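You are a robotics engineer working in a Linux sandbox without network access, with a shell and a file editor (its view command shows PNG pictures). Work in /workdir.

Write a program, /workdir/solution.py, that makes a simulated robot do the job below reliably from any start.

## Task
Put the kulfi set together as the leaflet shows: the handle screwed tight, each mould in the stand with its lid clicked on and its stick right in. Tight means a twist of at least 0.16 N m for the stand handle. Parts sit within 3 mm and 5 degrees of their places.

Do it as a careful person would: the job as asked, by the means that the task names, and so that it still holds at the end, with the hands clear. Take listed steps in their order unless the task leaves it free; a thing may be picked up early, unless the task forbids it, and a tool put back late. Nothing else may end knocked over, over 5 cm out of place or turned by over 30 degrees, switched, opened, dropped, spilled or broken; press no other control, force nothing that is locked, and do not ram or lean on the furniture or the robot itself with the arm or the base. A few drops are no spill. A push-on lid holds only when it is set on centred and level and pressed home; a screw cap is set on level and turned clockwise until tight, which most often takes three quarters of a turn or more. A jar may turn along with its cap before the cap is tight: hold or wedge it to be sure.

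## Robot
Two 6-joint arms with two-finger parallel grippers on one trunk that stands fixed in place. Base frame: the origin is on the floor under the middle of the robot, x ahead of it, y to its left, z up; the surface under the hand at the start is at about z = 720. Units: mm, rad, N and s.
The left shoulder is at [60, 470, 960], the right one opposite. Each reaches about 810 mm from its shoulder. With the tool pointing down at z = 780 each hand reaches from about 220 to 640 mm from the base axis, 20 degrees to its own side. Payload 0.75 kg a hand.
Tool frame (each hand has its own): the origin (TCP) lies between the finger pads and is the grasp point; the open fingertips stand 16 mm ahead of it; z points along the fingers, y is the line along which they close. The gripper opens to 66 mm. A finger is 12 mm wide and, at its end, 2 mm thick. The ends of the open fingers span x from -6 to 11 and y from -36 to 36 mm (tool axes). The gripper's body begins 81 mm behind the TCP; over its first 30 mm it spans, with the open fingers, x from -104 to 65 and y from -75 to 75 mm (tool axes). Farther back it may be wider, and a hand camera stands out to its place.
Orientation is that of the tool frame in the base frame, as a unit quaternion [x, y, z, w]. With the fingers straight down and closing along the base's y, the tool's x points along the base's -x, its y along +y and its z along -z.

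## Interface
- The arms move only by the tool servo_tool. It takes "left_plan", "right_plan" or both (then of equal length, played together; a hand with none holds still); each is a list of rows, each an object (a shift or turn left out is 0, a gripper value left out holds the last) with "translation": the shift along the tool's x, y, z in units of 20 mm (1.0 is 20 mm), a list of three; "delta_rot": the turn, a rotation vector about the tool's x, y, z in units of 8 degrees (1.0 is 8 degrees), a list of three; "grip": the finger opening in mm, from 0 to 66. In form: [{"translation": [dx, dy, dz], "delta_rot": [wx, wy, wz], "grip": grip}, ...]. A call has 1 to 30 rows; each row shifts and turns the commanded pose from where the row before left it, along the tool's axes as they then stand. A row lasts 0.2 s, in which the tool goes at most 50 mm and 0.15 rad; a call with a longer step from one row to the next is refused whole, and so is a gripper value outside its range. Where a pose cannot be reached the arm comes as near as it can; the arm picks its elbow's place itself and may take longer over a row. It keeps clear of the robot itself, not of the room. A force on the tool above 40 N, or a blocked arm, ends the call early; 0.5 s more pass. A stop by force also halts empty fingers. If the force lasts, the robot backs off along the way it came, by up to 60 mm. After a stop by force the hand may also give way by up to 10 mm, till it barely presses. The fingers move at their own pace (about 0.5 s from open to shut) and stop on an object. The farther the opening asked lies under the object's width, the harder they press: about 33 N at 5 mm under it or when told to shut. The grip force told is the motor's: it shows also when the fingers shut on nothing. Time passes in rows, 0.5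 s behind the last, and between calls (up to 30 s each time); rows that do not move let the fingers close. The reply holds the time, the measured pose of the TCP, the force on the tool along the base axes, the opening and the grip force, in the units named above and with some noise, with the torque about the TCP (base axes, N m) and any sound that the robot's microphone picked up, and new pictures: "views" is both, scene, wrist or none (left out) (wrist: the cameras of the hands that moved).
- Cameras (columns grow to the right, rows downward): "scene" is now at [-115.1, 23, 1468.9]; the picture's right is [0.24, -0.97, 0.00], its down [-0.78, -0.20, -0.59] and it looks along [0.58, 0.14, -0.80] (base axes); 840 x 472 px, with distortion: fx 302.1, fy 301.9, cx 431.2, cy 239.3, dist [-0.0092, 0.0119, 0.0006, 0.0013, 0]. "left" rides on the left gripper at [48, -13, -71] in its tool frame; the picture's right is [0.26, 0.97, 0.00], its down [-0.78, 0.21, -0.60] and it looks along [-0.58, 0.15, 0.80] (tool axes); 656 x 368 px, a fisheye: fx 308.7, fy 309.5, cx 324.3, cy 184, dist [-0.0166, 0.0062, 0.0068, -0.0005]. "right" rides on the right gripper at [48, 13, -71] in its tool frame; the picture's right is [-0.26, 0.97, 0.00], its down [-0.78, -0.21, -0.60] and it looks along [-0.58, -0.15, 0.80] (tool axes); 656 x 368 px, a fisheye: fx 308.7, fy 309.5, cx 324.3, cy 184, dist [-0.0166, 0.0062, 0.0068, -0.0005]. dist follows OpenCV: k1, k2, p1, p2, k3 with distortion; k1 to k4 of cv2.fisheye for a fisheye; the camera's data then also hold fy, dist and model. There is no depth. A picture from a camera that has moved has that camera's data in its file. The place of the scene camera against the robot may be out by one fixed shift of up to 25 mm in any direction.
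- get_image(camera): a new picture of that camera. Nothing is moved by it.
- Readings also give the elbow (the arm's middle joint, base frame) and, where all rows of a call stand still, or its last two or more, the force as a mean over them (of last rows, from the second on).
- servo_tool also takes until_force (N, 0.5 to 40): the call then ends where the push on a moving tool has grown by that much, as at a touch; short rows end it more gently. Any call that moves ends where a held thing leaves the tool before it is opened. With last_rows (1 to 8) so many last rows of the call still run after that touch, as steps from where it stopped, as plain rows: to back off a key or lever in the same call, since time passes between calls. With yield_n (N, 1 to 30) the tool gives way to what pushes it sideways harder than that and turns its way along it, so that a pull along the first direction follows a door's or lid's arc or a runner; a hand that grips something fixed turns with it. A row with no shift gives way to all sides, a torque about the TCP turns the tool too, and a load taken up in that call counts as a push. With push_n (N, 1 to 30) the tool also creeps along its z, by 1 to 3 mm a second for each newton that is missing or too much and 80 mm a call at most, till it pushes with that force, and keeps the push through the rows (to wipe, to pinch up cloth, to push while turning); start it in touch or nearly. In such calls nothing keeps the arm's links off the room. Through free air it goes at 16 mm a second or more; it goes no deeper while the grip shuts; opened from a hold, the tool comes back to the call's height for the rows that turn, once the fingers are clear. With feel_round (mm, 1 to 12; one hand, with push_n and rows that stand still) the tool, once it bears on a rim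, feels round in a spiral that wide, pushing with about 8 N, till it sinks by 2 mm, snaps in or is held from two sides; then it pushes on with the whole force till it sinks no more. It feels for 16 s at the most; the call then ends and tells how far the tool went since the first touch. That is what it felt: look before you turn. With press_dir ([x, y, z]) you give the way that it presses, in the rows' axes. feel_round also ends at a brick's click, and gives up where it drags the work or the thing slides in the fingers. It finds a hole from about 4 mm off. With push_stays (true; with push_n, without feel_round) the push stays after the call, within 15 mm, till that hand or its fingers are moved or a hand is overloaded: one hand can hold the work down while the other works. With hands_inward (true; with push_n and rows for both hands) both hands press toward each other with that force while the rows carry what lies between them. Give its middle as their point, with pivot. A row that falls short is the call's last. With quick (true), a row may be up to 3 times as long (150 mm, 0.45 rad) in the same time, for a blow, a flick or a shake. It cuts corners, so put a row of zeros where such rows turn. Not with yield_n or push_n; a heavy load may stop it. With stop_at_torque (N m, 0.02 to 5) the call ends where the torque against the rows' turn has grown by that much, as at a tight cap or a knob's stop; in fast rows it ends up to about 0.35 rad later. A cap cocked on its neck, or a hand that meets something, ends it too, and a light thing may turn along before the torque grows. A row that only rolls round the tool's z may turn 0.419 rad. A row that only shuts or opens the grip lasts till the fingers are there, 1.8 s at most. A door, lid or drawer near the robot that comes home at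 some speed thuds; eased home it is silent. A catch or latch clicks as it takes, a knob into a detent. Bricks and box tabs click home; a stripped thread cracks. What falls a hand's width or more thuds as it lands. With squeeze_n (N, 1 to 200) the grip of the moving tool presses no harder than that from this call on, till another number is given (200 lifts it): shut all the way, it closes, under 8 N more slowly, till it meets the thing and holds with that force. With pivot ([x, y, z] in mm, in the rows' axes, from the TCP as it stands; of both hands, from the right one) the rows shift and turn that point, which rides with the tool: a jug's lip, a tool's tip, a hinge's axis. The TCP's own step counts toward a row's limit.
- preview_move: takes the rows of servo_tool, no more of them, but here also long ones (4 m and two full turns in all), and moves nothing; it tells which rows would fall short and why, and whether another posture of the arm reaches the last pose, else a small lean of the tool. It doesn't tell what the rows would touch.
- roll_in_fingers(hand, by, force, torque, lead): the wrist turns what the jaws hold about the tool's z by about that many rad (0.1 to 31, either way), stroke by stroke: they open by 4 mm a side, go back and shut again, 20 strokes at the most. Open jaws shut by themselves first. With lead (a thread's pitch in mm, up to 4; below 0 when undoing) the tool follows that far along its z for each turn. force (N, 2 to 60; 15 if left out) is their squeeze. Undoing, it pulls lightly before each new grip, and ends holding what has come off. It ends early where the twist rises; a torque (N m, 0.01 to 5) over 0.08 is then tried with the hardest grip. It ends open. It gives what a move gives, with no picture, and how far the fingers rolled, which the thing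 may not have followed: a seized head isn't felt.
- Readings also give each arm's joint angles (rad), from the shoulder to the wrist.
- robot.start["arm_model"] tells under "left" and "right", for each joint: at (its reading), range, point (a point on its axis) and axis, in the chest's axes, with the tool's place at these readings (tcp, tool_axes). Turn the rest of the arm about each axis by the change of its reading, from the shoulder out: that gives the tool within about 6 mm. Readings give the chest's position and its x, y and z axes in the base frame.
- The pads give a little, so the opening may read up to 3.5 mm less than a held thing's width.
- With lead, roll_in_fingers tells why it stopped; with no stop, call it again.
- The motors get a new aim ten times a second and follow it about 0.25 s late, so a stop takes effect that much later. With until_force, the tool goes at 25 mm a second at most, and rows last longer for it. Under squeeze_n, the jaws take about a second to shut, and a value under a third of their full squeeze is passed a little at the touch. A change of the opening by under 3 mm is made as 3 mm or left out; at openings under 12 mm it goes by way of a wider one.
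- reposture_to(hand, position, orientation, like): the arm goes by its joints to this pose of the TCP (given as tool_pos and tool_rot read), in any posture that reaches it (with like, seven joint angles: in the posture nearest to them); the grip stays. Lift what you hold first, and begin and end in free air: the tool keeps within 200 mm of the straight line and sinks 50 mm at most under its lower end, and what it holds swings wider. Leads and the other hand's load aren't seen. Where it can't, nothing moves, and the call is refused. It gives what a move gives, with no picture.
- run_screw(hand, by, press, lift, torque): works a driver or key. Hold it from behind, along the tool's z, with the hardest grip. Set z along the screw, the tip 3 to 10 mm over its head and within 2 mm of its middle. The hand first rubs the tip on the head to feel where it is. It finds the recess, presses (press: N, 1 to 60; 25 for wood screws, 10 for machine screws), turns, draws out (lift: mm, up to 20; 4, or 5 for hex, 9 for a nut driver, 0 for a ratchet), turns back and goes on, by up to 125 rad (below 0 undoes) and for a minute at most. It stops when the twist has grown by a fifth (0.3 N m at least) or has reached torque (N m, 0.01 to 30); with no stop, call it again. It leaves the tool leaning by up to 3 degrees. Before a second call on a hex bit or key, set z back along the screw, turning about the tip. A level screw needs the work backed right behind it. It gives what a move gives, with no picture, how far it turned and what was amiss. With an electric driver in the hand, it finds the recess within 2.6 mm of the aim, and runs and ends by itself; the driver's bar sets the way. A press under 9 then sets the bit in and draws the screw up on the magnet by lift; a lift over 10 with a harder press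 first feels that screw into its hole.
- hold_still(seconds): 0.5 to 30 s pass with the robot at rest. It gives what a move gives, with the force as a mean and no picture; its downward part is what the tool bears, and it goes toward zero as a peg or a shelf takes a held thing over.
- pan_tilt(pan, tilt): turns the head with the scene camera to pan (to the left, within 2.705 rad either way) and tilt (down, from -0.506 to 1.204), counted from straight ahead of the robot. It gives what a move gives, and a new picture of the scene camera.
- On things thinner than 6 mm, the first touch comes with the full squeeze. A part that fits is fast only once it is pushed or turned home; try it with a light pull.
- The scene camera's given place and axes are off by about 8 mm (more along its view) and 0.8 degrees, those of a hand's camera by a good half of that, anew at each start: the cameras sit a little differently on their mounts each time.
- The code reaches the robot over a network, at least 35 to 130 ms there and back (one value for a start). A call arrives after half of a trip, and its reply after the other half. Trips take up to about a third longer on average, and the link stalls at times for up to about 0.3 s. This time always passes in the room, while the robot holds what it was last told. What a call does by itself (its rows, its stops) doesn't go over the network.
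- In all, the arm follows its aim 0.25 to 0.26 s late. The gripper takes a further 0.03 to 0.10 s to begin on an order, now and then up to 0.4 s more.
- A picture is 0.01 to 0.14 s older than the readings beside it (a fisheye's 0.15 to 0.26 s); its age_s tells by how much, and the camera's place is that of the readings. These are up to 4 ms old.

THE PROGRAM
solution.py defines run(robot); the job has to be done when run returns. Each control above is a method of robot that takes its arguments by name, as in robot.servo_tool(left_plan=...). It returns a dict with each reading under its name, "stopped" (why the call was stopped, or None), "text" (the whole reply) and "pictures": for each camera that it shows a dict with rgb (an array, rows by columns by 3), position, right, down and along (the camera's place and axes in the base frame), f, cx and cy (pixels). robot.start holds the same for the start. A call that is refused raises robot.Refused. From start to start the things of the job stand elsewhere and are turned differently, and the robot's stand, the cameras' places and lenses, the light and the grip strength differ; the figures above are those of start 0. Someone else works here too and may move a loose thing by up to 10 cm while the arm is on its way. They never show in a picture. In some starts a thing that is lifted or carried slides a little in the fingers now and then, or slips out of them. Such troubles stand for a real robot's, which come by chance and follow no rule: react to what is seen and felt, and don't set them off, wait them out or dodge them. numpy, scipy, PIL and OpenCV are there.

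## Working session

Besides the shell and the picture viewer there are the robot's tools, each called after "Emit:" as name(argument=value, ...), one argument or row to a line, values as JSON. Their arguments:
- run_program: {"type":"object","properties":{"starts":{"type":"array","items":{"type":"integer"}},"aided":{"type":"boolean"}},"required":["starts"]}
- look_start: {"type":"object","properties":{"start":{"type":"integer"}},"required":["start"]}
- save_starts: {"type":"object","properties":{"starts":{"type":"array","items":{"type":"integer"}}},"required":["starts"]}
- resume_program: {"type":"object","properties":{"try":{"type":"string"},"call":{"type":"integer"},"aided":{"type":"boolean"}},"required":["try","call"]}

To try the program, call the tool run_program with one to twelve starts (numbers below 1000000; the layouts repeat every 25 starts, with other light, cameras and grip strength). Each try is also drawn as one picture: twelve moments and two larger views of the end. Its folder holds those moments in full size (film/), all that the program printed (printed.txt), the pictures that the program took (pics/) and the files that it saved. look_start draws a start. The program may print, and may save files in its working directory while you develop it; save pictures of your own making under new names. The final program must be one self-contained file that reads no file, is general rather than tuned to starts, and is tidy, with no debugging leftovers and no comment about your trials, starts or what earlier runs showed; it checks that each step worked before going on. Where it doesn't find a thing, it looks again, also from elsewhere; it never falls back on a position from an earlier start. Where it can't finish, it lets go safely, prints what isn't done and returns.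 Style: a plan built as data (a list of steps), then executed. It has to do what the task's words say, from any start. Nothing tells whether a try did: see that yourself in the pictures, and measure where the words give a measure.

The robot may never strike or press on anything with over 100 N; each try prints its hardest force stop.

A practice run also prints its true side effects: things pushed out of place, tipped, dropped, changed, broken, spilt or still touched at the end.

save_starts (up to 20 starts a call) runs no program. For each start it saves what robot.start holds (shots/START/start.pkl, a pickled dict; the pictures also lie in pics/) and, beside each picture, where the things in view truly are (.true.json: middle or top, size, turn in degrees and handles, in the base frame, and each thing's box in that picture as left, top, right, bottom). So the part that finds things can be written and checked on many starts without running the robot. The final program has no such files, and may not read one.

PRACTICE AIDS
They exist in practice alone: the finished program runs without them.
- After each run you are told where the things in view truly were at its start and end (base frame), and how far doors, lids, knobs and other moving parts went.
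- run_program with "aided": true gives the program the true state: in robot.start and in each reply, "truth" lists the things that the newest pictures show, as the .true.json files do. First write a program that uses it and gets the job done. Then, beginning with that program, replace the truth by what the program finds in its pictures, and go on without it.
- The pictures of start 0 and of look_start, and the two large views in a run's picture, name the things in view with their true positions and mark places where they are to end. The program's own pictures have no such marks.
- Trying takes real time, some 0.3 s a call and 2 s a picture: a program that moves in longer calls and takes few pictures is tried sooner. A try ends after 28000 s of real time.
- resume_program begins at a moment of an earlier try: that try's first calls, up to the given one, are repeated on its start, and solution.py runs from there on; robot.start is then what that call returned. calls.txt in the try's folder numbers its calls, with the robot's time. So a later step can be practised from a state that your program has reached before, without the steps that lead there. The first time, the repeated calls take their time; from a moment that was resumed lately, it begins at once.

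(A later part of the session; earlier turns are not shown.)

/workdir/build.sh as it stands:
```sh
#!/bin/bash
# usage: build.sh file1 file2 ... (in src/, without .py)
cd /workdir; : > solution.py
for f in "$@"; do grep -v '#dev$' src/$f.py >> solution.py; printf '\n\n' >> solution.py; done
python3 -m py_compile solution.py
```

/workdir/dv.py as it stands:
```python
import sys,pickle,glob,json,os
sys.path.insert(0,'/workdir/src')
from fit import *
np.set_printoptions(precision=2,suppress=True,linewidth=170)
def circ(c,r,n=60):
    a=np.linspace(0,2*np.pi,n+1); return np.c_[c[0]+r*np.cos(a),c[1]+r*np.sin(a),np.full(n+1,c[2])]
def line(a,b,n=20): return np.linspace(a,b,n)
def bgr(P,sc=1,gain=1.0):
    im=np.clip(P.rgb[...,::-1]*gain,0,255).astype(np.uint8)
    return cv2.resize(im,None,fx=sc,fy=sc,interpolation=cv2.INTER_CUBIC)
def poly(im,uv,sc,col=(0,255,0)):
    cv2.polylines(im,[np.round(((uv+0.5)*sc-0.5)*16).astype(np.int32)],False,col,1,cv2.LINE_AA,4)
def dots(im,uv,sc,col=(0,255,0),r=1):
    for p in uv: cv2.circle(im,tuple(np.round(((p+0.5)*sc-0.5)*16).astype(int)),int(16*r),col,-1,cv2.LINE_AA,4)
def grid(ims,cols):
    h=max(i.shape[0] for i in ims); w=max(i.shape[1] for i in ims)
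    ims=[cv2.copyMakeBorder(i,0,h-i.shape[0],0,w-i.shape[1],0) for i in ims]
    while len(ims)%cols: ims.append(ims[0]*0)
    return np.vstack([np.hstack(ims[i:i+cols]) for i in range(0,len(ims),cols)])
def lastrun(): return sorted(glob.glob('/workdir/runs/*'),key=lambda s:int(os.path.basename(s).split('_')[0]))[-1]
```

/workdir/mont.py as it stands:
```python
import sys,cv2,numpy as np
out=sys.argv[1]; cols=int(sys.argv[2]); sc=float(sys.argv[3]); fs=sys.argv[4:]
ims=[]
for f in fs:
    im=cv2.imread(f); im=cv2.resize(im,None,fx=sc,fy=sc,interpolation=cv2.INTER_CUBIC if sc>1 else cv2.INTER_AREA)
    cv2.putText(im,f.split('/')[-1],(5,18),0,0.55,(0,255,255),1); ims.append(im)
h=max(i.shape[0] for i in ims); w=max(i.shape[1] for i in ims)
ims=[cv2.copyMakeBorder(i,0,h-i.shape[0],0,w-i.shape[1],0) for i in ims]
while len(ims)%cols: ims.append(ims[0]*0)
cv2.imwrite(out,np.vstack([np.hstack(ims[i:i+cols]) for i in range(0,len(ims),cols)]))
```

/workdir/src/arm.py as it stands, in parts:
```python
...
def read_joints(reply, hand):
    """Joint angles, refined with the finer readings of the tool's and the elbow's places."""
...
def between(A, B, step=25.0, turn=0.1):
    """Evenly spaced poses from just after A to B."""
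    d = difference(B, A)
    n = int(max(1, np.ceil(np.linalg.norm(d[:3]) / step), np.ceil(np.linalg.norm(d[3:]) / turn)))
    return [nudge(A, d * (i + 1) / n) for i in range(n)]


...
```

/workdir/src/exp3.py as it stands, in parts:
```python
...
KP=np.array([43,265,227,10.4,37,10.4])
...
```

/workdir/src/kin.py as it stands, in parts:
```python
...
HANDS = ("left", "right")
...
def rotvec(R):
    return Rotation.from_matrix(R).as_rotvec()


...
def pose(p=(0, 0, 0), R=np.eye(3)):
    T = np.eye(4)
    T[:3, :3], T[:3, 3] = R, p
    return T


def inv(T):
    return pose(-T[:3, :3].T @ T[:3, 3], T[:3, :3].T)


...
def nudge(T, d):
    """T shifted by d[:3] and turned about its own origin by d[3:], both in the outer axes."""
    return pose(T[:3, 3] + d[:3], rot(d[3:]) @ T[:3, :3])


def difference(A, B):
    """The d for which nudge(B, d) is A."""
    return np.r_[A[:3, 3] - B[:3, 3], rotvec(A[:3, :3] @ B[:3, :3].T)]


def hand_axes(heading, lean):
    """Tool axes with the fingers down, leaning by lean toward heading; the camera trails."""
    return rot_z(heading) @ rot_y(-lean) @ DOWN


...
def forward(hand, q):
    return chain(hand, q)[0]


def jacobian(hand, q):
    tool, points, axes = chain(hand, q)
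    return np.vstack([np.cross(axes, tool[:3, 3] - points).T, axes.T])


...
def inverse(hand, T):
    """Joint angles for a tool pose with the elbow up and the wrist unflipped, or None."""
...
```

Emit:
run_program(
  starts=[0],
  aided=true,
)

```text
start 0: the program ran to its end; ended at 172 s after 120 calls; force stops 0; side effects: ku handle is still touched; picture: runs/008_start0/film.png
truly, at the start (base frame, mm): kulfi stand middle [466.0, 189.0, 754.0], turned -113.0 degrees; kulfi mould middle [270.0, 291.0, 765.0], turned 1.0 degrees; kulfi stick middle [603.0, 35.0, 785.0], turned -121.0 degrees; kulfi mould middle [276.0, 373.0, 765.0], turned 137.0 degrees; kulfi stick middle [578.0, -8.0, 785.0], turned -121.0 degrees; kulfi mould middle [392.0, 331.0, 765.0], turned -141.0 degrees; kulfi stick middle [552.0, -51.0, 785.0], turned -121.0 degrees; kulfi mould middle [349.0, 504.0, 765.0], turned 122.0 degrees; kulfi stick middle [525.0, -92.0, 785.0], turned -121.0 degrees; mould lid middle [269.0, 37.0, 731.0], turned -55.0 degrees; mould lid middle [286.0, -73.0, 731.0], turned -88.0 degrees; mould lid middle [400.0, 4.0, 731.0], turned -97.0 degrees; mould lid middle [412.0, -134.0, 731.0], turned -80.0 degrees; stand handle middle [540.0, 377.0, 785.0], turned -69.0 degrees; stick block middle [565.0, -28.0, 740.0], turned -121.0 degrees
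truly, at the end (base frame, mm): kulfi stand middle [472.0, 195.0, 765.0], turned -90.0 degrees; kulfi mould middle [270.0, 291.0, 765.0], turned 1.0 degrees; kulfi stick middle [603.0, 35.0, 785.0], turned -121.0 degrees; kulfi mould middle [276.0, 373.0, 765.0], turned 137.0 degrees; kulfi stick middle [578.0, -8.0, 785.0], turned -121.0 degrees; kulfi mould middle [392.0, 331.0, 765.0], turned -141.0 degrees; kulfi stick middle [552.0, -51.0, 785.0], turned -121.0 degrees; kulfi mould middle [349.0, 504.0, 765.0], turned 122.0 degrees; kulfi stick middle [525.0, -92.0, 785.0], turned -121.0 degrees; mould lid middle [269.0, 37.0, 731.0], turned -55.0 degrees; mould lid middle [286.0, -73.0, 731.0], turned -88.0 degrees; mould lid middle [400.0, 4.0, 731.0], turned -97.0 degrees; mould lid middle [412.0, -134.0, 731.0], turned -80.0 degrees; stand handle middle [486.0, 195.0, 848.0], turned -39.0 degrees; stick block middle [565.0, -28.0, 740.0], turned -121.0 degrees; leaflet middle [800.0, 110.0, 853.0], turned -87.0 degrees
   roll 1.40 q6 2.806 lag 15 Mz 0.08 F [3.4, -3.0, -0.1] w 24.8 
   roll -5.61 q6 -2.793 lag 2 Mz -0.09 F [3.5, -2.2, -3.8] w 41.8 
 look 21 right roll stand!! n762 s0.24 x2; handle n87 s0.64 x5
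([467.0, 189.0, 840.0], -116.0, 0, [776.0, 905.0]) ([467.0, 189.0, 754.0], 25.0, 0, [720.0, 788.0]) foot [-0.01 -0.   56.24] tcp [ -0.59   1.07 173.38] t 128.2
True
   roll 1.40 q6 -1.410 lag 21 Mz 0.12 F [3.3, -1.6, 0.1] w 25.2 
   roll 1.40 q6 -0.010 lag 21 Mz 0.12 F [1.5, -1.5, 0.1] w 25.2 
   roll 1.40 q6 1.391 lag 20 Mz 0.14 F [-1.8, 1.4, -0.1] w 25.2 
   roll 1.40 q6 2.789 lag 22 Mz 0.09 F [-7.1, 4.0, 0.6] w 25.2 
   roll -5.60 q6 -2.779 lag -6 Mz -0.08 F [6.5, -3.5, -0.2] w 42.5 
 look 22 right roll stand!! n749 s0.37 x12; handle n87 s0.64 x11
([465.0, 190.0, 839.0], -76.0, 0, [775.0, 904.0]) ([465.0, 190.0, 754.0], 18.0, 0, [720.0, 788.0]) foot [ 0.01 -0.03 56.03] tcp [ -3.41   1.41 171.08] t 143.0
True
   roll 1.40 q6 -1.395 lag 13 Mz 0.14 F [5.6, -3.6, -0.1] w 25.6 
   roll 1.40 q6 0.003 lag 15 Mz 0.10 F [4.2, -2.9, 0.4] w 25.6 
   roll 1.40 q6 1.396 lag 23 Mz 0.07 F [4.2, -2.2, 0.7] w 25.6 
   roll 1.40 q6 2.803 lag 15 Mz 0.24 F [1.4, -2.2, -0.9] w 24.8 
   roll -5.61 q6 -2.789 lag -1 Mz -0.08 F [1.0, -0.4, -4.4] w 42.1 
 look 23 right roll stand n755 s0.69 x7; handle n89 s0.63 x16
([463.0, 189.0, 839.0], -28.0, 0, [774.0, 903.0]) ([463.0, 189.0, 754.0], -83.0, 0, [720.0, 788.0]) foot [ 0.05  0.14 53.62] tcp [ -1.31  -1.74 172.3 ] t 159.5
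True
   roll 1.40 q6 -1.398 lag 14 Mz 0.12 F [-3.8, -1.6, 5.6] w 18.0 
  EXTRA {'stopped in row 3 (left hand)': 'the held thing left the tool; the commanded pose is now the measured one'}
   roll 1.40 q6 -0.459 lag 475 Mz -0.01 F [-3.6, 1.0, -0.9] w 0.0 stopped in row 3 (left hand): the held thing left the tool; the commanded pose is now the measured one
 look 24 right end stand!! n741 s0.29 x3; handle!! n93 s0.34 x14
([485.0, 194.0, 848.0], -39.0, 10, [781.0, 915.0]) ([471.0, 194.0, 764.0], -90.0, 10, [719.0, 810.0])
   roll 0.03 q6 -0.438 lag 9 Mz 0.10 F [-3.3, 0.8, -0.6] w 0.0 
   roll 0.03 q6 -0.410 lag 11 Mz 0.15 F [3.6, -2.7, 3.5] w 0.0 
   roll 0.03 q6 -0.374 lag 5 Mz 0.16 F [0.1, -0.6, 2.7] w 0.0 
   roll 0.03 q6 -0.346 lag 7 Mz 0.14 F [0.3, -0.4, 3.6] w 0.0 
   roll 0.03 q6 -0.319 lag 10 Mz 0.16 F [3.0, -0.3, 3.7] w 0.0 
 look 25 right end stand!! n739 s0.26 x1; handle!! n95 s0.36 x14
([486.0, 195.0, 848.0], -39.0, 10, [781.0, 915.0]) ([472.0, 195.0, 765.0], -90.0, 10, [719.0, 811.0])
CHECKPOINT tight call 120
```

```bash
cd /workdir; sed -n '/^foot/,$p' runs/008_start0/printed.txt | cut -c1-230; tail -2 runs/008_start0/calls.txt
```

```text
foot [-0.55 -1.82 71.68]
68 foot [-0.12  1.64 68.67]
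   t 58.7 tcp [466.8  189.7  907.69] F [1.6, -0.4, 2.5] M [0.01, 0.11, 0.03] w 25.2 g 31.3
65 foot [-0.18  1.41 65.25]
   t 60.0 tcp [466.67 189.85 904.28] F [1.0, -1.3, 3.8] M [0.07, 0.1, -0.04] w 25.2 g 32.0
62 foot [-0.08  1.72 62.5 ]
   t 61.2 tcp [467.01 189.56 901.52] F [0.8, -1.0, 2.6] M [0.05, 0.14, 0.0] w 25.2 g 31.1
59 foot [ 0.47  2.37 60.61]
   t 62.6 tcp [467.07 189.21 899.64] F [5.6, -4.6, 1.0] M [0.11, 0.05, 0.03] w 24.8 g 30.8
56 foot [-0.59  0.04 58.66]
   t 64.0 tcp [465.92 190.65 897.69] F [-2.2, 1.1, 5.0] M [0.18, 0.11, 0.07] w 24.8 g 31.4
53 foot [-0.5   0.38 58.41]
   t 65.8 tcp [466.11 190.5  897.43] F [0.9, 0.3, 10.9] M [0.19, 0.33, -0.04] w 24.8 g 31.0
 look 16 left on stand n439 s0.67 x6; handle!! n105 s0.52 x3
 look 17 right on stand n756 s0.67 x4; handle n92 s0.61 x7
([467.0, 189.0, 844.0], -70.0, 0, [779.0, 908.0]) ([466.0, 189.0, 754.0], -113.0, 0, [720.0, 788.0])
CHECKPOINT on call 48
   roll 2.89 q6 2.892 lag 8 Mz 0.11 F [-5.7, 4.5, 5.8] w 24.8 
   roll -5.69 q6 -2.794 lag -0 Mz -0.08 F [-6.5, 5.3, 0.3] w 41.8 
 look 18 right roll stand n756 s0.67 x3; mould!! n55 s0.53 x1; handle n87 s0.58 x7
([466.0, 189.0, 843.0], 124.0, 0, [779.0, 908.0]) ([466.0, 189.0, 754.0], -113.0, 0, [720.0, 788.0]) foot [ 0.1   0.18 58.27] tcp [ -0.43   1.25 173.97] t 74.3
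True
   roll 1.40 q6 -1.395 lag 13 Mz 0.09 F [-5.8, 4.6, 0.7] w 24.8 
   roll 1.40 q6 0.005 lag 13 Mz 0.14 F [-1.8, 1.3, 2.5] w 24.8 
   roll 1.40 q6 1.398 lag 20 Mz 0.13 F [-3.0, 1.1, 0.4] w 24.8 
   roll 1.40 q6 2.803 lag 15 Mz 0.11 F [-0.2, 0.1, 1.2] w 24.8 
   roll -5.62 q6 -2.796 lag -1 Mz -0.10 F [-5.8, 3.3, 0.8] w 41.8 
 look 19 right roll stand n758 s0.66 x2; handle n92 s0.53 x3
([466.0, 189.0, 842.0], 164.0, 0, [777.0, 906.0]) ([466.0, 189.0, 754.0], -113.0, 0, [720.0, 788.0]) foot [ 0.08  0.08 57.27] tcp [ -1.17  -1.6  171.87] t 94.3
True
   roll 1.40 q6 -1.410 lag 17 Mz 0.13 F [0.9, -0.8, -0.3] w 26.6 
   roll 1.40 q6 -0.007 lag 14 Mz 0.05 F [2.1, -1.8, -0.4] w 26.6 
   roll 1.40 q6 1.389 lag 18 Mz 0.04 F [-1.0, 2.1, 1.0] w 26.6 
   roll 1.40 q6 2.789 lag 19 Mz 0.07 F [2.3, -2.2, -0.8] w 26.6 
   roll -5.59 q6 -2.777 lag -9 Mz -0.07 F [2.2, -1.4, -3.0] w 41.4 
 look 20 right roll stand n755 s0.66 x8; handle n98 s0.61 x8
([466.0, 186.0, 841.0], -155.0, 0, [777.0, 906.0]) ([466.0, 186.0, 754.0], 79.0, 0, [720.0, 788.0]) foot [-0.02  0.14 56.32] tcp [ -1.8   -0.04 178.43] t 107.8
False
   roll 1.40 q6 -1.393 lag 14 Mz 0.09 F [6.5, -6.8, -0.5] w 24.8 
   roll 1.40 q6 0.005 lag 16 Mz 0.15 F [3.5, -3.4, 0.3] w 24.8 
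   roll 1.40 q6 1.401 lag 20 Mz 0.08 F [1.5, -0.6, -1.1] w 24.8 
   roll 1.40 q6 2.806 lag 15 Mz 0.08 F [3.4, -3.0, -0.1] w 24.8 
   roll -5.61 q6 -2.793 lag 2 Mz -0.09 F [3.5, -2.2, -3.8] w 41.8 
 look 21 right roll stand!! n762 s0.24 x2; handle n87 s0.64 x5
([467.0, 189.0, 840.0], -116.0, 0, [776.0, 905.0]) ([467.0, 189.0, 754.0], 25.0, 0, [720.0, 788.0]) foot [-0.01 -0.   56.24] tcp [ -0.59   1.07 173.38] t 128.2
True
   roll 1.40 q6 -1.410 lag 21 Mz 0.12 F [3.3, -1.6, 0.1] w 25.2 
   roll 1.40 q6 -0.010 lag 21 Mz 0.12 F [1.5, -1.5, 0.1] w 25.2 
   roll 1.40 q6 1.391 lag 20 Mz 0.14 F [-1.8, 1.4, -0.1] w 25.2 
   roll 1.40 q6 2.789 lag 22 Mz 0.09 F [-7.1, 4.0, 0.6] w 25.2 
   roll -5.60 q6 -2.779 lag -6 Mz -0.08 F [6.5, -3.5, -0.2] w 42.5 
 look 22 right roll stand!! n749 s0.37 x12; handle n87 s0.64 x11
([465.0, 190.0, 839.0], -76.0, 0, [775.0, 904.0]) ([465.0, 190.0, 754.0], 18.0, 0, [720.0, 788.0]) foot [ 0.01 -0.03 56.03] tcp [ -3.41   1.41 171.08] t 143.0
True
   roll 1.40 q6 -1.395 lag 13 Mz 0.14 F [5.6, -3.6, -0.1] w 25.6 
   roll 1.40 q6 0.003 lag 15 Mz 0.10 F [4.2, -2.9, 0.4] w 25.6 
   roll 1.40 q6 1.396 lag 23 Mz 0.07 F [4.2, -2.2, 0.7] w 25.6 
   roll 1.40 q6 2.803 lag 15 Mz 0.24 F [1.4, -2.2, -0.9] w 24.8 
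   roll -5.61 q6 -2.789 lag -1 Mz -0.08 F [1.0, -0.4, -4.4] w 42.1 
 look 23 right roll stand n755 s0.69 x7; handle n89 s0.63 x16
([463.0, 189.0, 839.0], -28.0, 0, [774.0, 903.0]) ([463.0, 189.0, 754.0], -83.0, 0, [720.0, 788.0]) foot [ 0.05  0.14 53.62] tcp [ -1.31  -1.74 172.3 ] t 159.5
True
   roll 1.40 q6 -1.398 lag 14 Mz 0.12 F [-3.8, -1.6, 5.6] w 18.0 
  EXTRA {'stopped in row 3 (left hand)': 'the held thing left the tool; the commanded pose is now the measured one'}
   roll 1.40 q6 -0.459 lag 475 Mz -0.01 F [-3.6, 1.0, -0.9] w 0.0 stopped in row 3 (left hand): the held thing left the tool; the commanded pose is now the measured one
 look 24 right end stand!! n741 s0.29 x3; handle!! n93 s0.34 x14
([485.0, 194.0, 848.0], -39.0, 10, [781.0, 915.0]) ([471.0, 194.0, 764.0], -90.0, 10, [719.0, 810.0])
   roll 0.03 q6 -0.438 lag 9 Mz 0.10 F [-3.3, 0.8, -0.6] w 0.0 
   roll 0.03 q6 -0.410 lag 11 Mz 0.15 F [3.6, -2.7, 3.5] w 0.0 
   roll 0.03 q6 -0.374 lag 5 Mz 0.16 F [0.1, -0.6, 2.7] w 0.0 
   roll 0.03 q6 -0.346 lag 7 Mz 0.14 F [0.3, -0.4, 3.6] w 0.0 
   roll 0.03 q6 -0.319 lag 10 Mz 0.16 F [3.0, -0.3, 3.7] w 0.0 
 look 25 right end stand!! n739 s0.26 x1; handle!! n95 s0.36 x14
([486.0, 195.0, 848.0], -39.0, 10, [781.0, 915.0]) ([472.0, 195.0, 765.0], -90.0, 10, [719.0, 811.0])
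CHECKPOINT tight call 120
119 172.3 s servo_tool
120 172.4 s get_image
```

```bash
cd /workdir && cat src/exp1.py | sed -n '1,40p' | grep -n -A8 ramp; python3 - <<'E'
from dv import *
from arm import *
L=pickle.load(open('runs/005_start0/log.pkl','rb'))
R=[l for l in L if l.get('tag')=='ramp']
print(len(R),R[0].keys())
E
cd runs/008_start0; python3 ../../mont.py ../../v/a.png 2 0.7 o23* o24*
```

```text
22:        D.move(h,nudge(T0,np.array([k,0,0,0,0,0.])),'wrist',tail=3,tag='ramp')
23-    for k in range(12):
24:        D.move(h,nudge(T0,np.array([-5,0,-k*3,0,0,0.])),'wrist',tail=3,tag='ramp')
25-    D.move(h,pose([400,150,1000],DOWN))
26-    for g in (50,35,20,8,0,66): D.move(h,D.cmd[h],'wrist',grip=g,tail=4,tag='grip')
27-    D.move('right',pose([330,-110,1020],hand_axes(1.2,0.9)))
28-    for a in (0.6,0,-0.8,-1.57,-2.3,-3.0):
29-        D.move(h,pose([400,150,950],hand_axes(a,0)),tail=3); D.pic('right','body')Traceback (most recent call last):
  File "<stdin>", line 3, in <module>
FileNotFoundError: [Errno 2] No such file or directory: 'runs/005_start0/log.pkl'
```

View /workdir/v/a.png

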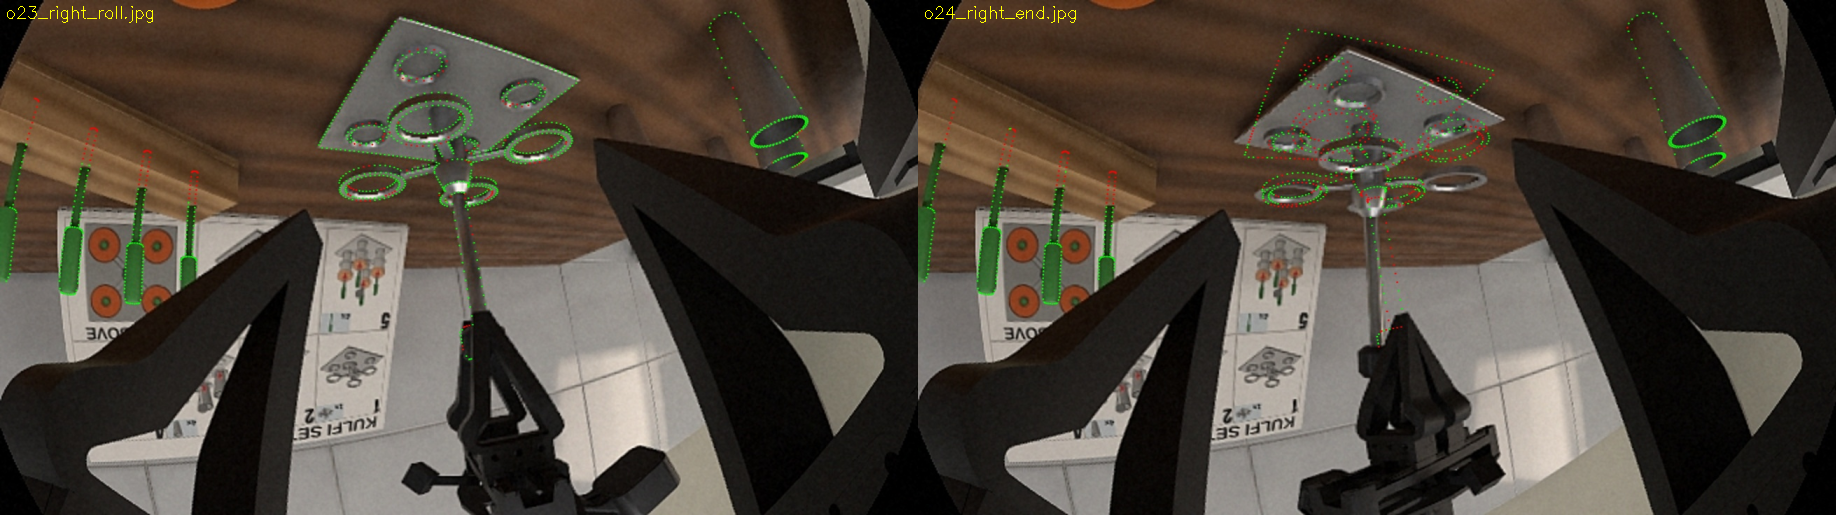

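```bash
cd /workdir
cat > src/exp5.py <<'E'
def run(robot):
    q0={'left':inverse('left',pose([440,300,950],hand_axes(-0.5,0))),'right':inverse('right',pose([400,-150,950],hand_axes(0.2,0.5)))}
    aim={h:forward(h,read_joints(robot.start,h)) for h in HANDS}; log=[]
    def go(Q,rest=1,tag=''):
        plans={}
        n=max(len(between(aim[h],forward(h,Q[h]))) for h in HANDS)
        for h in HANDS:
            rows=[]; d=difference(forward(h,Q[h]),aim[h]); A0=aim[h]
            for i in range(n):
                T=nudge(A0,d*(i+1)/n); step=inv(aim[h])@T; aim[h]=T
                rows.append({"translation": (step[:3, 3] / 20).tolist(),"delta_rot": (rotvec(step[:3, :3]) / np.radians(8)).tolist()})
            plans[h+'_plan']=rows+[{"translation":[0,0,0]}]*rest
        r=robot.servo_tool(**plans); rec(r,Q,tag)
    def rec(r,Q,tag): log.append(dict(tag=tag,t=r['time'],aim={h:Q[h].copy() for h in HANDS},q={h:read_joints(r,h) for h in HANDS},w={h:np.r_[r[h+'_force'],r[h+'_moment']] for h in HANDS}))
    go(q0,3,'start'); Q={h:q0[h].copy() for h in HANDS}; S=np.array([1.5,3,2.5,1.5,1.5,1.5])*1e-3
    for j in range(5):
        for s in (1,-1):
            for i in range(15):
                for h in HANDS: Q[h][j]+=s*S[j]
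                go(Q,0,'j%d'%j)
        rec(robot.hold_still(seconds=4),Q,'hold')
    for s in (1,-1):
        for i in range(15):
            for h in HANDS: Q[h]+=s*S
            go(Q,0,'all')
    pickle.dump(log,open('log.pkl','wb'))
E
./build.sh kin cam fit shapes parts world arm exp3 exp5
```

```text
(no output)
```

Emit:
run_program(
  starts=[0],
  aided=true,
)

```text
start 0: the program ran to its end; ended at 167 s after 186 calls; force stops 0; side effects: none; picture: runs/009_start0/film.png
truly, at the start (base frame, mm): kulfi stand middle [466.0, 189.0, 754.0], turned -113.0 degrees; kulfi mould middle [270.0, 291.0, 765.0], turned 1.0 degrees; kulfi stick middle [603.0, 35.0, 785.0], turned -121.0 degrees; kulfi mould middle [276.0, 373.0, 765.0], turned 137.0 degrees; kulfi stick middle [578.0, -8.0, 785.0], turned -121.0 degrees; kulfi mould middle [392.0, 331.0, 765.0], turned -141.0 degrees; kulfi stick middle [552.0, -51.0, 785.0], turned -121.0 degrees; kulfi mould middle [349.0, 504.0, 765.0], turned 122.0 degrees; kulfi stick middle [525.0, -92.0, 785.0], turned -121.0 degrees; mould lid middle [269.0, 37.0, 731.0], turned -55.0 degrees; mould lid middle [286.0, -73.0, 731.0], turned -88.0 degrees; mould lid middle [400.0, 4.0, 731.0], turned -97.0 degrees; mould lid middle [412.0, -134.0, 731.0], turned -80.0 degrees; stand handle middle [540.0, 377.0, 785.0], turned -69.0 degrees; stick block middle [565.0, -28.0, 740.0], turned -121.0 degrees
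truly, at the end (base frame, mm): kulfi stand middle [466.0, 189.0, 754.0], turned -113.0 degrees; kulfi mould middle [270.0, 291.0, 765.0], turned 1.0 degrees; kulfi stick middle [603.0, 35.0, 785.0], turned -121.0 degrees; kulfi mould middle [276.0, 373.0, 765.0], turned 137.0 degrees; kulfi stick middle [578.0, -8.0, 785.0], turned -121.0 degrees; kulfi mould middle [392.0, 331.0, 765.0], turned -141.0 degrees; kulfi stick middle [552.0, -51.0, 785.0], turned -121.0 degrees; kulfi mould middle [349.0, 504.0, 765.0], turned 122.0 degrees; kulfi stick middle [525.0, -92.0, 785.0], turned -121.0 degrees; mould lid middle [269.0, 37.0, 731.0], turned -55.0 degrees; mould lid middle [286.0, -73.0, 731.0], turned -88.0 degrees; mould lid middle [400.0, 4.0, 731.0], turned -97.0 degrees; mould lid middle [412.0, -134.0, 731.0], turned -80.0 degrees; stand handle middle [540.0, 377.0, 785.0], turned -69.0 degrees; stick block middle [565.0, -28.0, 740.0], turned -121.0 degrees; leaflet middle [800.0, 110.0, 853.0], turned -87.0 degrees
```

```bash
cd /workdir; python3 -c "import matplotlib; print(matplotlib.__version__)"; cat > t7.py <<'E'
from dv import *
L=pickle.load(open(lastrun()+'/log.pkl','rb'))
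im=np.full((1200,1800,3),255,np.uint8)
for k,h in enumerate(HANDS):
    A=np.array([l['aim'][h] for l in L]); Q=np.array([l['q'][h] for l in L]); Q=(Q-A[0])*1e3; A=(A-A[0])*1e3
    for j in range(6):
        sc=2.5 if j in(1,2) else 5
        x=k*900+10+np.arange(len(A))*4.7; y0=j*200+150
        cv2.polylines(im,[np.c_[x,y0-A[:,j]*sc].astype(np.int32)],False,(255,0,0),1,cv2.LINE_AA); cv2.polylines(im,[np.c_[x,y0-Q[:,j]*sc].astype(np.int32)],False,(0,0,255),1,cv2.LINE_AA)
        dots(im,np.c_[x,y0-Q[:,j]*sc],1,(0,0,200),1.5); cv2.putText(im,'%s q%d'%(h,j+1),(k*900+800,j*200+20),0,0.5,0)
cv2.imwrite('v/a.png',im)
E
python3 t7.py
```

```text
Traceback (most recent call last):
  File "<string>", line 1, in <module>
    import matplotlib; print(matplotlib.__version__)
    ^^^^^^^^^^^^^^^^^
ModuleNotFoundError: No module named 'matplotlib'
```

View /workdir/v/a.png

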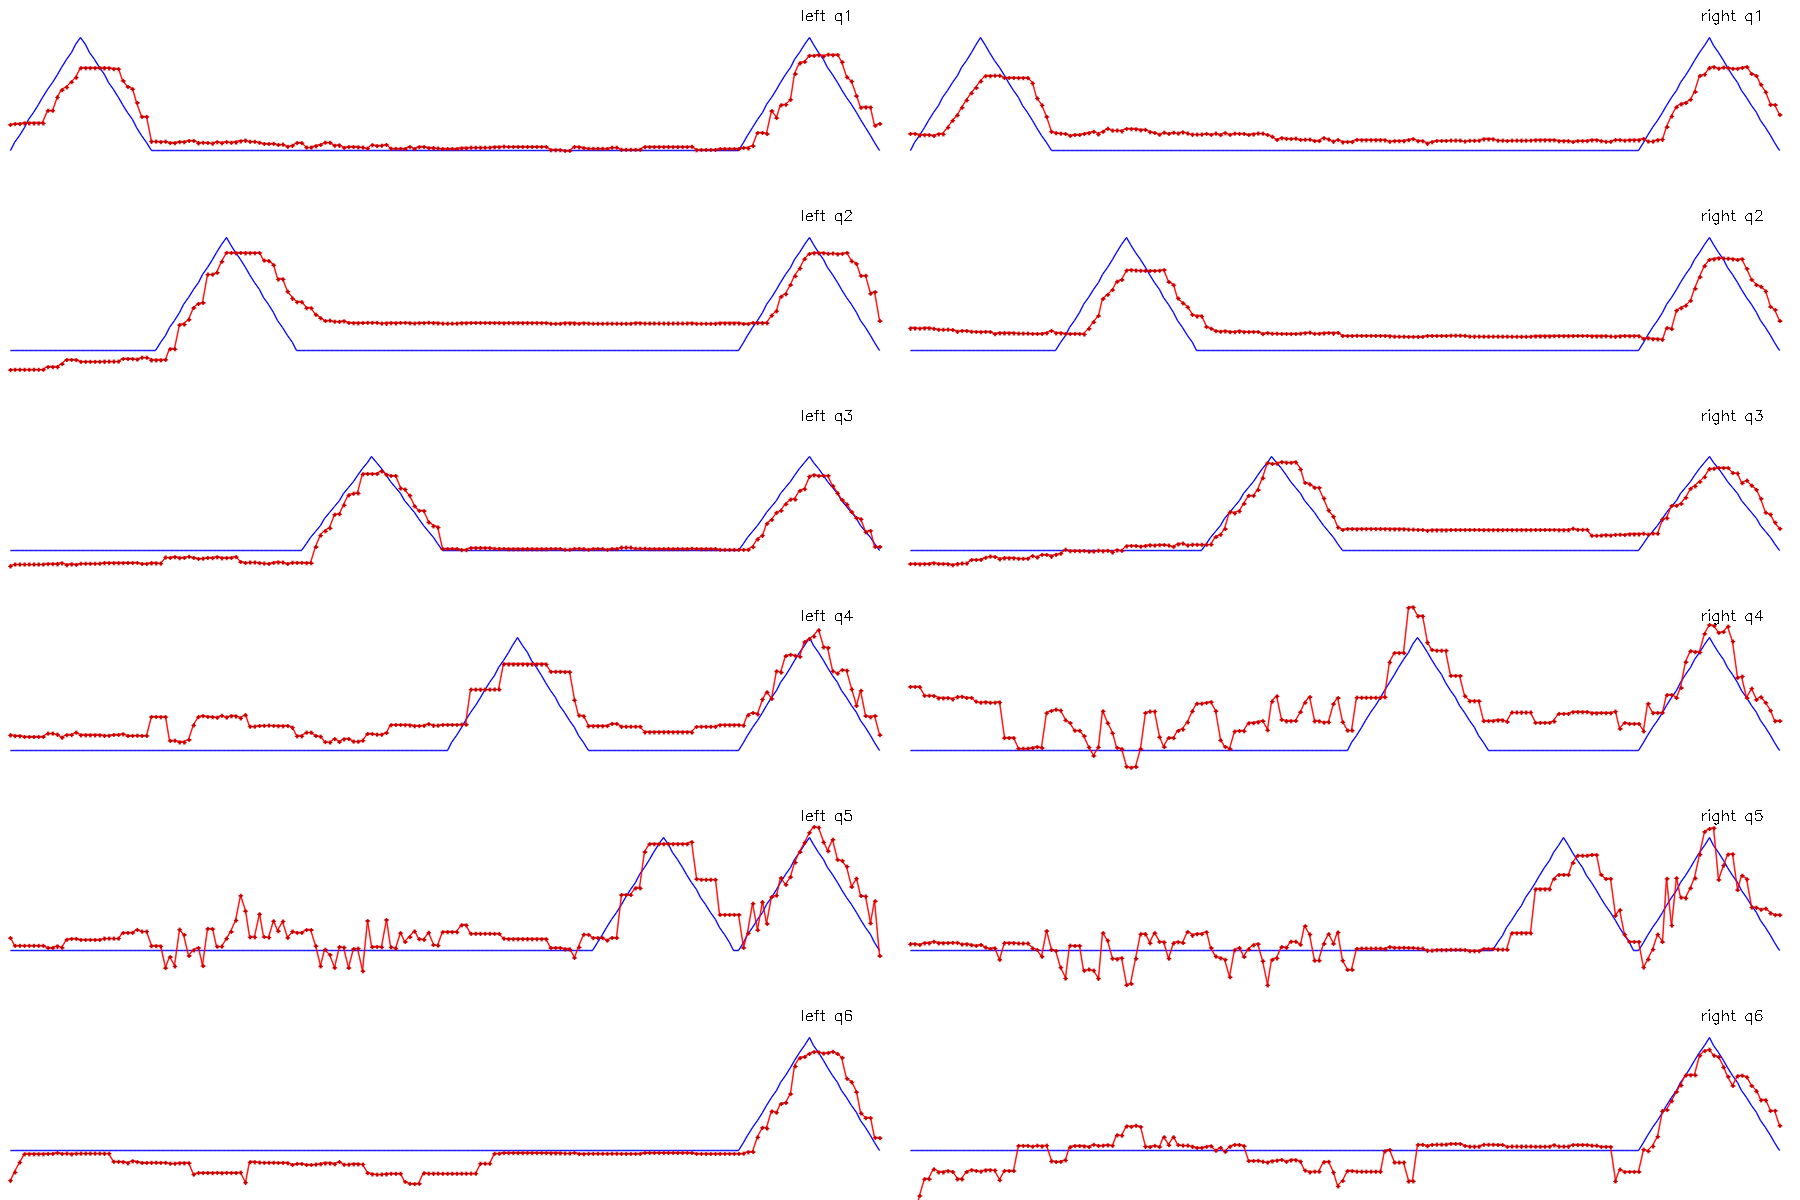

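```bash
cd /workdir && cat > t8.py <<'E'
from dv import *
L=pickle.load(open('runs/009_start0/log.pkl','rb')); KP=np.array([43,265,227,10.4,37,10.4])
im=np.full((1200,1800,3),255,np.uint8)
for k,h in enumerate(HANDS):
    A=np.array([l['aim'][h] for l in L]); Q=np.array([l['q'][h] for l in L])
    tau=np.array([-jacobian(h,l['q'][h]).T@(l['w'][h]*[1e-3,1e-3,1e-3,1,1,1]) for l in L])
    for j in range(6):
        e=(A-Q)[:,j]; c=np.polyfit(e,tau[:,j],1); print(h,j+1,'K',c.round(2),'res',(tau[:,j]-np.polyval(c,e)).std().round(3),'corr',np.corrcoef(e,tau[:,j])[0,1].round(2))
        sc=4
        x=k*900+10+np.arange(len(A))*4.7; y0=j*200+100
        cv2.line(im,(k*900,y0),(k*900+890,y0),(200,200,200))
        for v,col in ((e*1e3,(255,0,0)),(tau[:,j]/KP[j]*1e3,(0,0,255))):
            cv2.polylines(im,[np.c_[x,y0-v*sc].astype(np.int32)],False,col,1,cv2.LINE_AA)
        cv2.putText(im,'%s q%d'%(h,j+1),(k*900+800,j*200+20),0,0.5,0)
    if h=='left':
        for i in list(range(32,47))+list(range(125,140)): print(i,(A[i]-A[0])*1e3,(Q[i]-A[0])*1e3)
cv2.imwrite('v/a.png',im)
E
python3 t8.py
```

```text
left 1 K [43.35 -0.01] res 0.226 corr 0.43
left 2 K [89.3   0.17] res 0.481 corr 0.85
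left 3 K [159.52  -0.28] res 1.079 corr 0.44
left 4 K [22.84  0.05] res 0.124 corr 0.38
left 5 K [99.52  0.43] res 0.693 corr 0.36
left 6 K [ 5.3  -0.02] res 0.058 corr 0.2
32 [0. 3. 0. 0. 0. 0.] [ 1.66 -3.95 -5.23  6.63  0.81 -2.47]
33 [0. 6. 0. 0. 0. 0.] [ 1.76 -3.75 -2.8   6.69 -3.52 -2.46]
34 [0. 9. 0. 0. 0. 0.] [ 1.47  0.5  -2.98  1.91 -1.31 -2.63]
35 [ 0. 12.  0.  0.  0.  0.] [ 1.45  0.5  -2.69  1.96 -3.19 -2.64]
36 [ 0. 15.  0.  0.  0.  0.] [ 1.67 10.18 -3.09  1.61  4.17 -2.57]
37 [ 0. 18.  0.  0.  0.  0.] [ 1.65 10.4  -2.94  1.6   3.13 -2.57]
38 [ 0. 21.  0.  0.  0.  0.] [ 1.91 12.33 -2.51  2.12 -1.08 -2.55]
39 [ 0. 24.  0.  0.  0.  0.] [ 1.92 17.06 -2.96  5.02  0.02 -4.81]
40 [ 0. 27.  0.  0.  0.  0.] [ 1.43 18.61 -3.38  6.67  0.5  -4.52]
41 [ 0. 30.  0.  0.  0.  0.] [ 1.55 19.03 -3.26  6.87 -3.12 -4.51]
42 [ 0. 33.  0.  0.  0.  0.] [ 1.5  30.37 -3.03  6.72  4.32 -4.52]
43 [ 0. 36.  0.  0.  0.  0.] [ 1.38 30.39 -3.08  6.65  4.28 -4.54]
44 [ 0. 39.  0.  0.  0.  0.] [ 1.65 31.1  -2.74  6.56  0.78 -4.48]
45 [ 0. 42.  0.  0.  0.  0.] [ 1.45 35.54 -3.14  6.95  0.8  -4.54]
46 [ 0. 45.  0.  0.  0.  0.] [ 1.67 39.07 -3.05  6.6   2.39 -4.48]
125 [0.  0.  0.  0.  1.5 0. ] [ 0.35 10.71  0.54  4.83  2.47 -0.65]
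126 [0. 0. 0. 0. 3. 0.] [ 0.35 10.71  0.54  4.83  2.47 -0.65]
127 [0.  0.  0.  0.  4.5 0. ] [ 0.33 10.74  0.27  4.88  1.99 -0.66]
128 [0. 0. 0. 0. 6. 0.] [ 0.56 10.72  0.53  5.33  2.5  -0.64]
129 [0.  0.  0.  0.  7.5 0. ] [ 0.56 10.72  0.53  5.33  2.5  -0.64]
130 [0. 0. 0. 0. 9. 0.] [ 0.15 10.71  1.15  4.77 11.09 -0.68]
131 [ 0.   0.   0.   0.  10.5  0. ] [ 0.15 10.71  1.15  4.77 11.09 -0.68]
132 [ 0.  0.  0.  0. 12.  0.] [ 0.15 10.71  1.15  4.77 11.09 -0.68]
133 [ 0.   0.   0.   0.  13.5  0. ] [ 0.15 10.83  0.69  4.77 12.42 -0.68]
134 [ 0.  0.  0.  0. 15.  0.] [ 0.15 10.83  0.69  4.77 12.42 -0.68]
135 [ 0.   0.   0.   0.  16.5  0. ] [ 0.65 10.78  0.73  3.61 19.69 -0.52]
136 [ 0.  0.  0.  0. 18.  0.] [ 0.66 10.8   0.52  3.62 21.25 -0.51]
137 [ 0.   0.   0.   0.  19.5  0. ] [ 0.66 10.8   0.52  3.62 21.25 -0.51]
138 [ 0.  0.  0.  0. 21.  0.] [ 0.66 10.8   0.52  3.62 21.25 -0.51]
139 [ 0.   0.   0.   0.  22.5  0. ] [ 0.66 10.8   0.52  3.62 21.25 -0.51]
right 1 K [34.71 -0.21] res 0.372 corr 0.31
right 2 K [121.51  -0.26] res 0.724 corr 0.74
right 3 K [267.58   0.98] res 0.832 corr 0.87
right 4 K [12.42 -0.  ] res 0.247 corr 0.17
right 5 K [49.71  0.4 ] res 0.747 corr 0.2
right 6 K [ 4.96 -0.01] res 0.057 corr 0.26
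```

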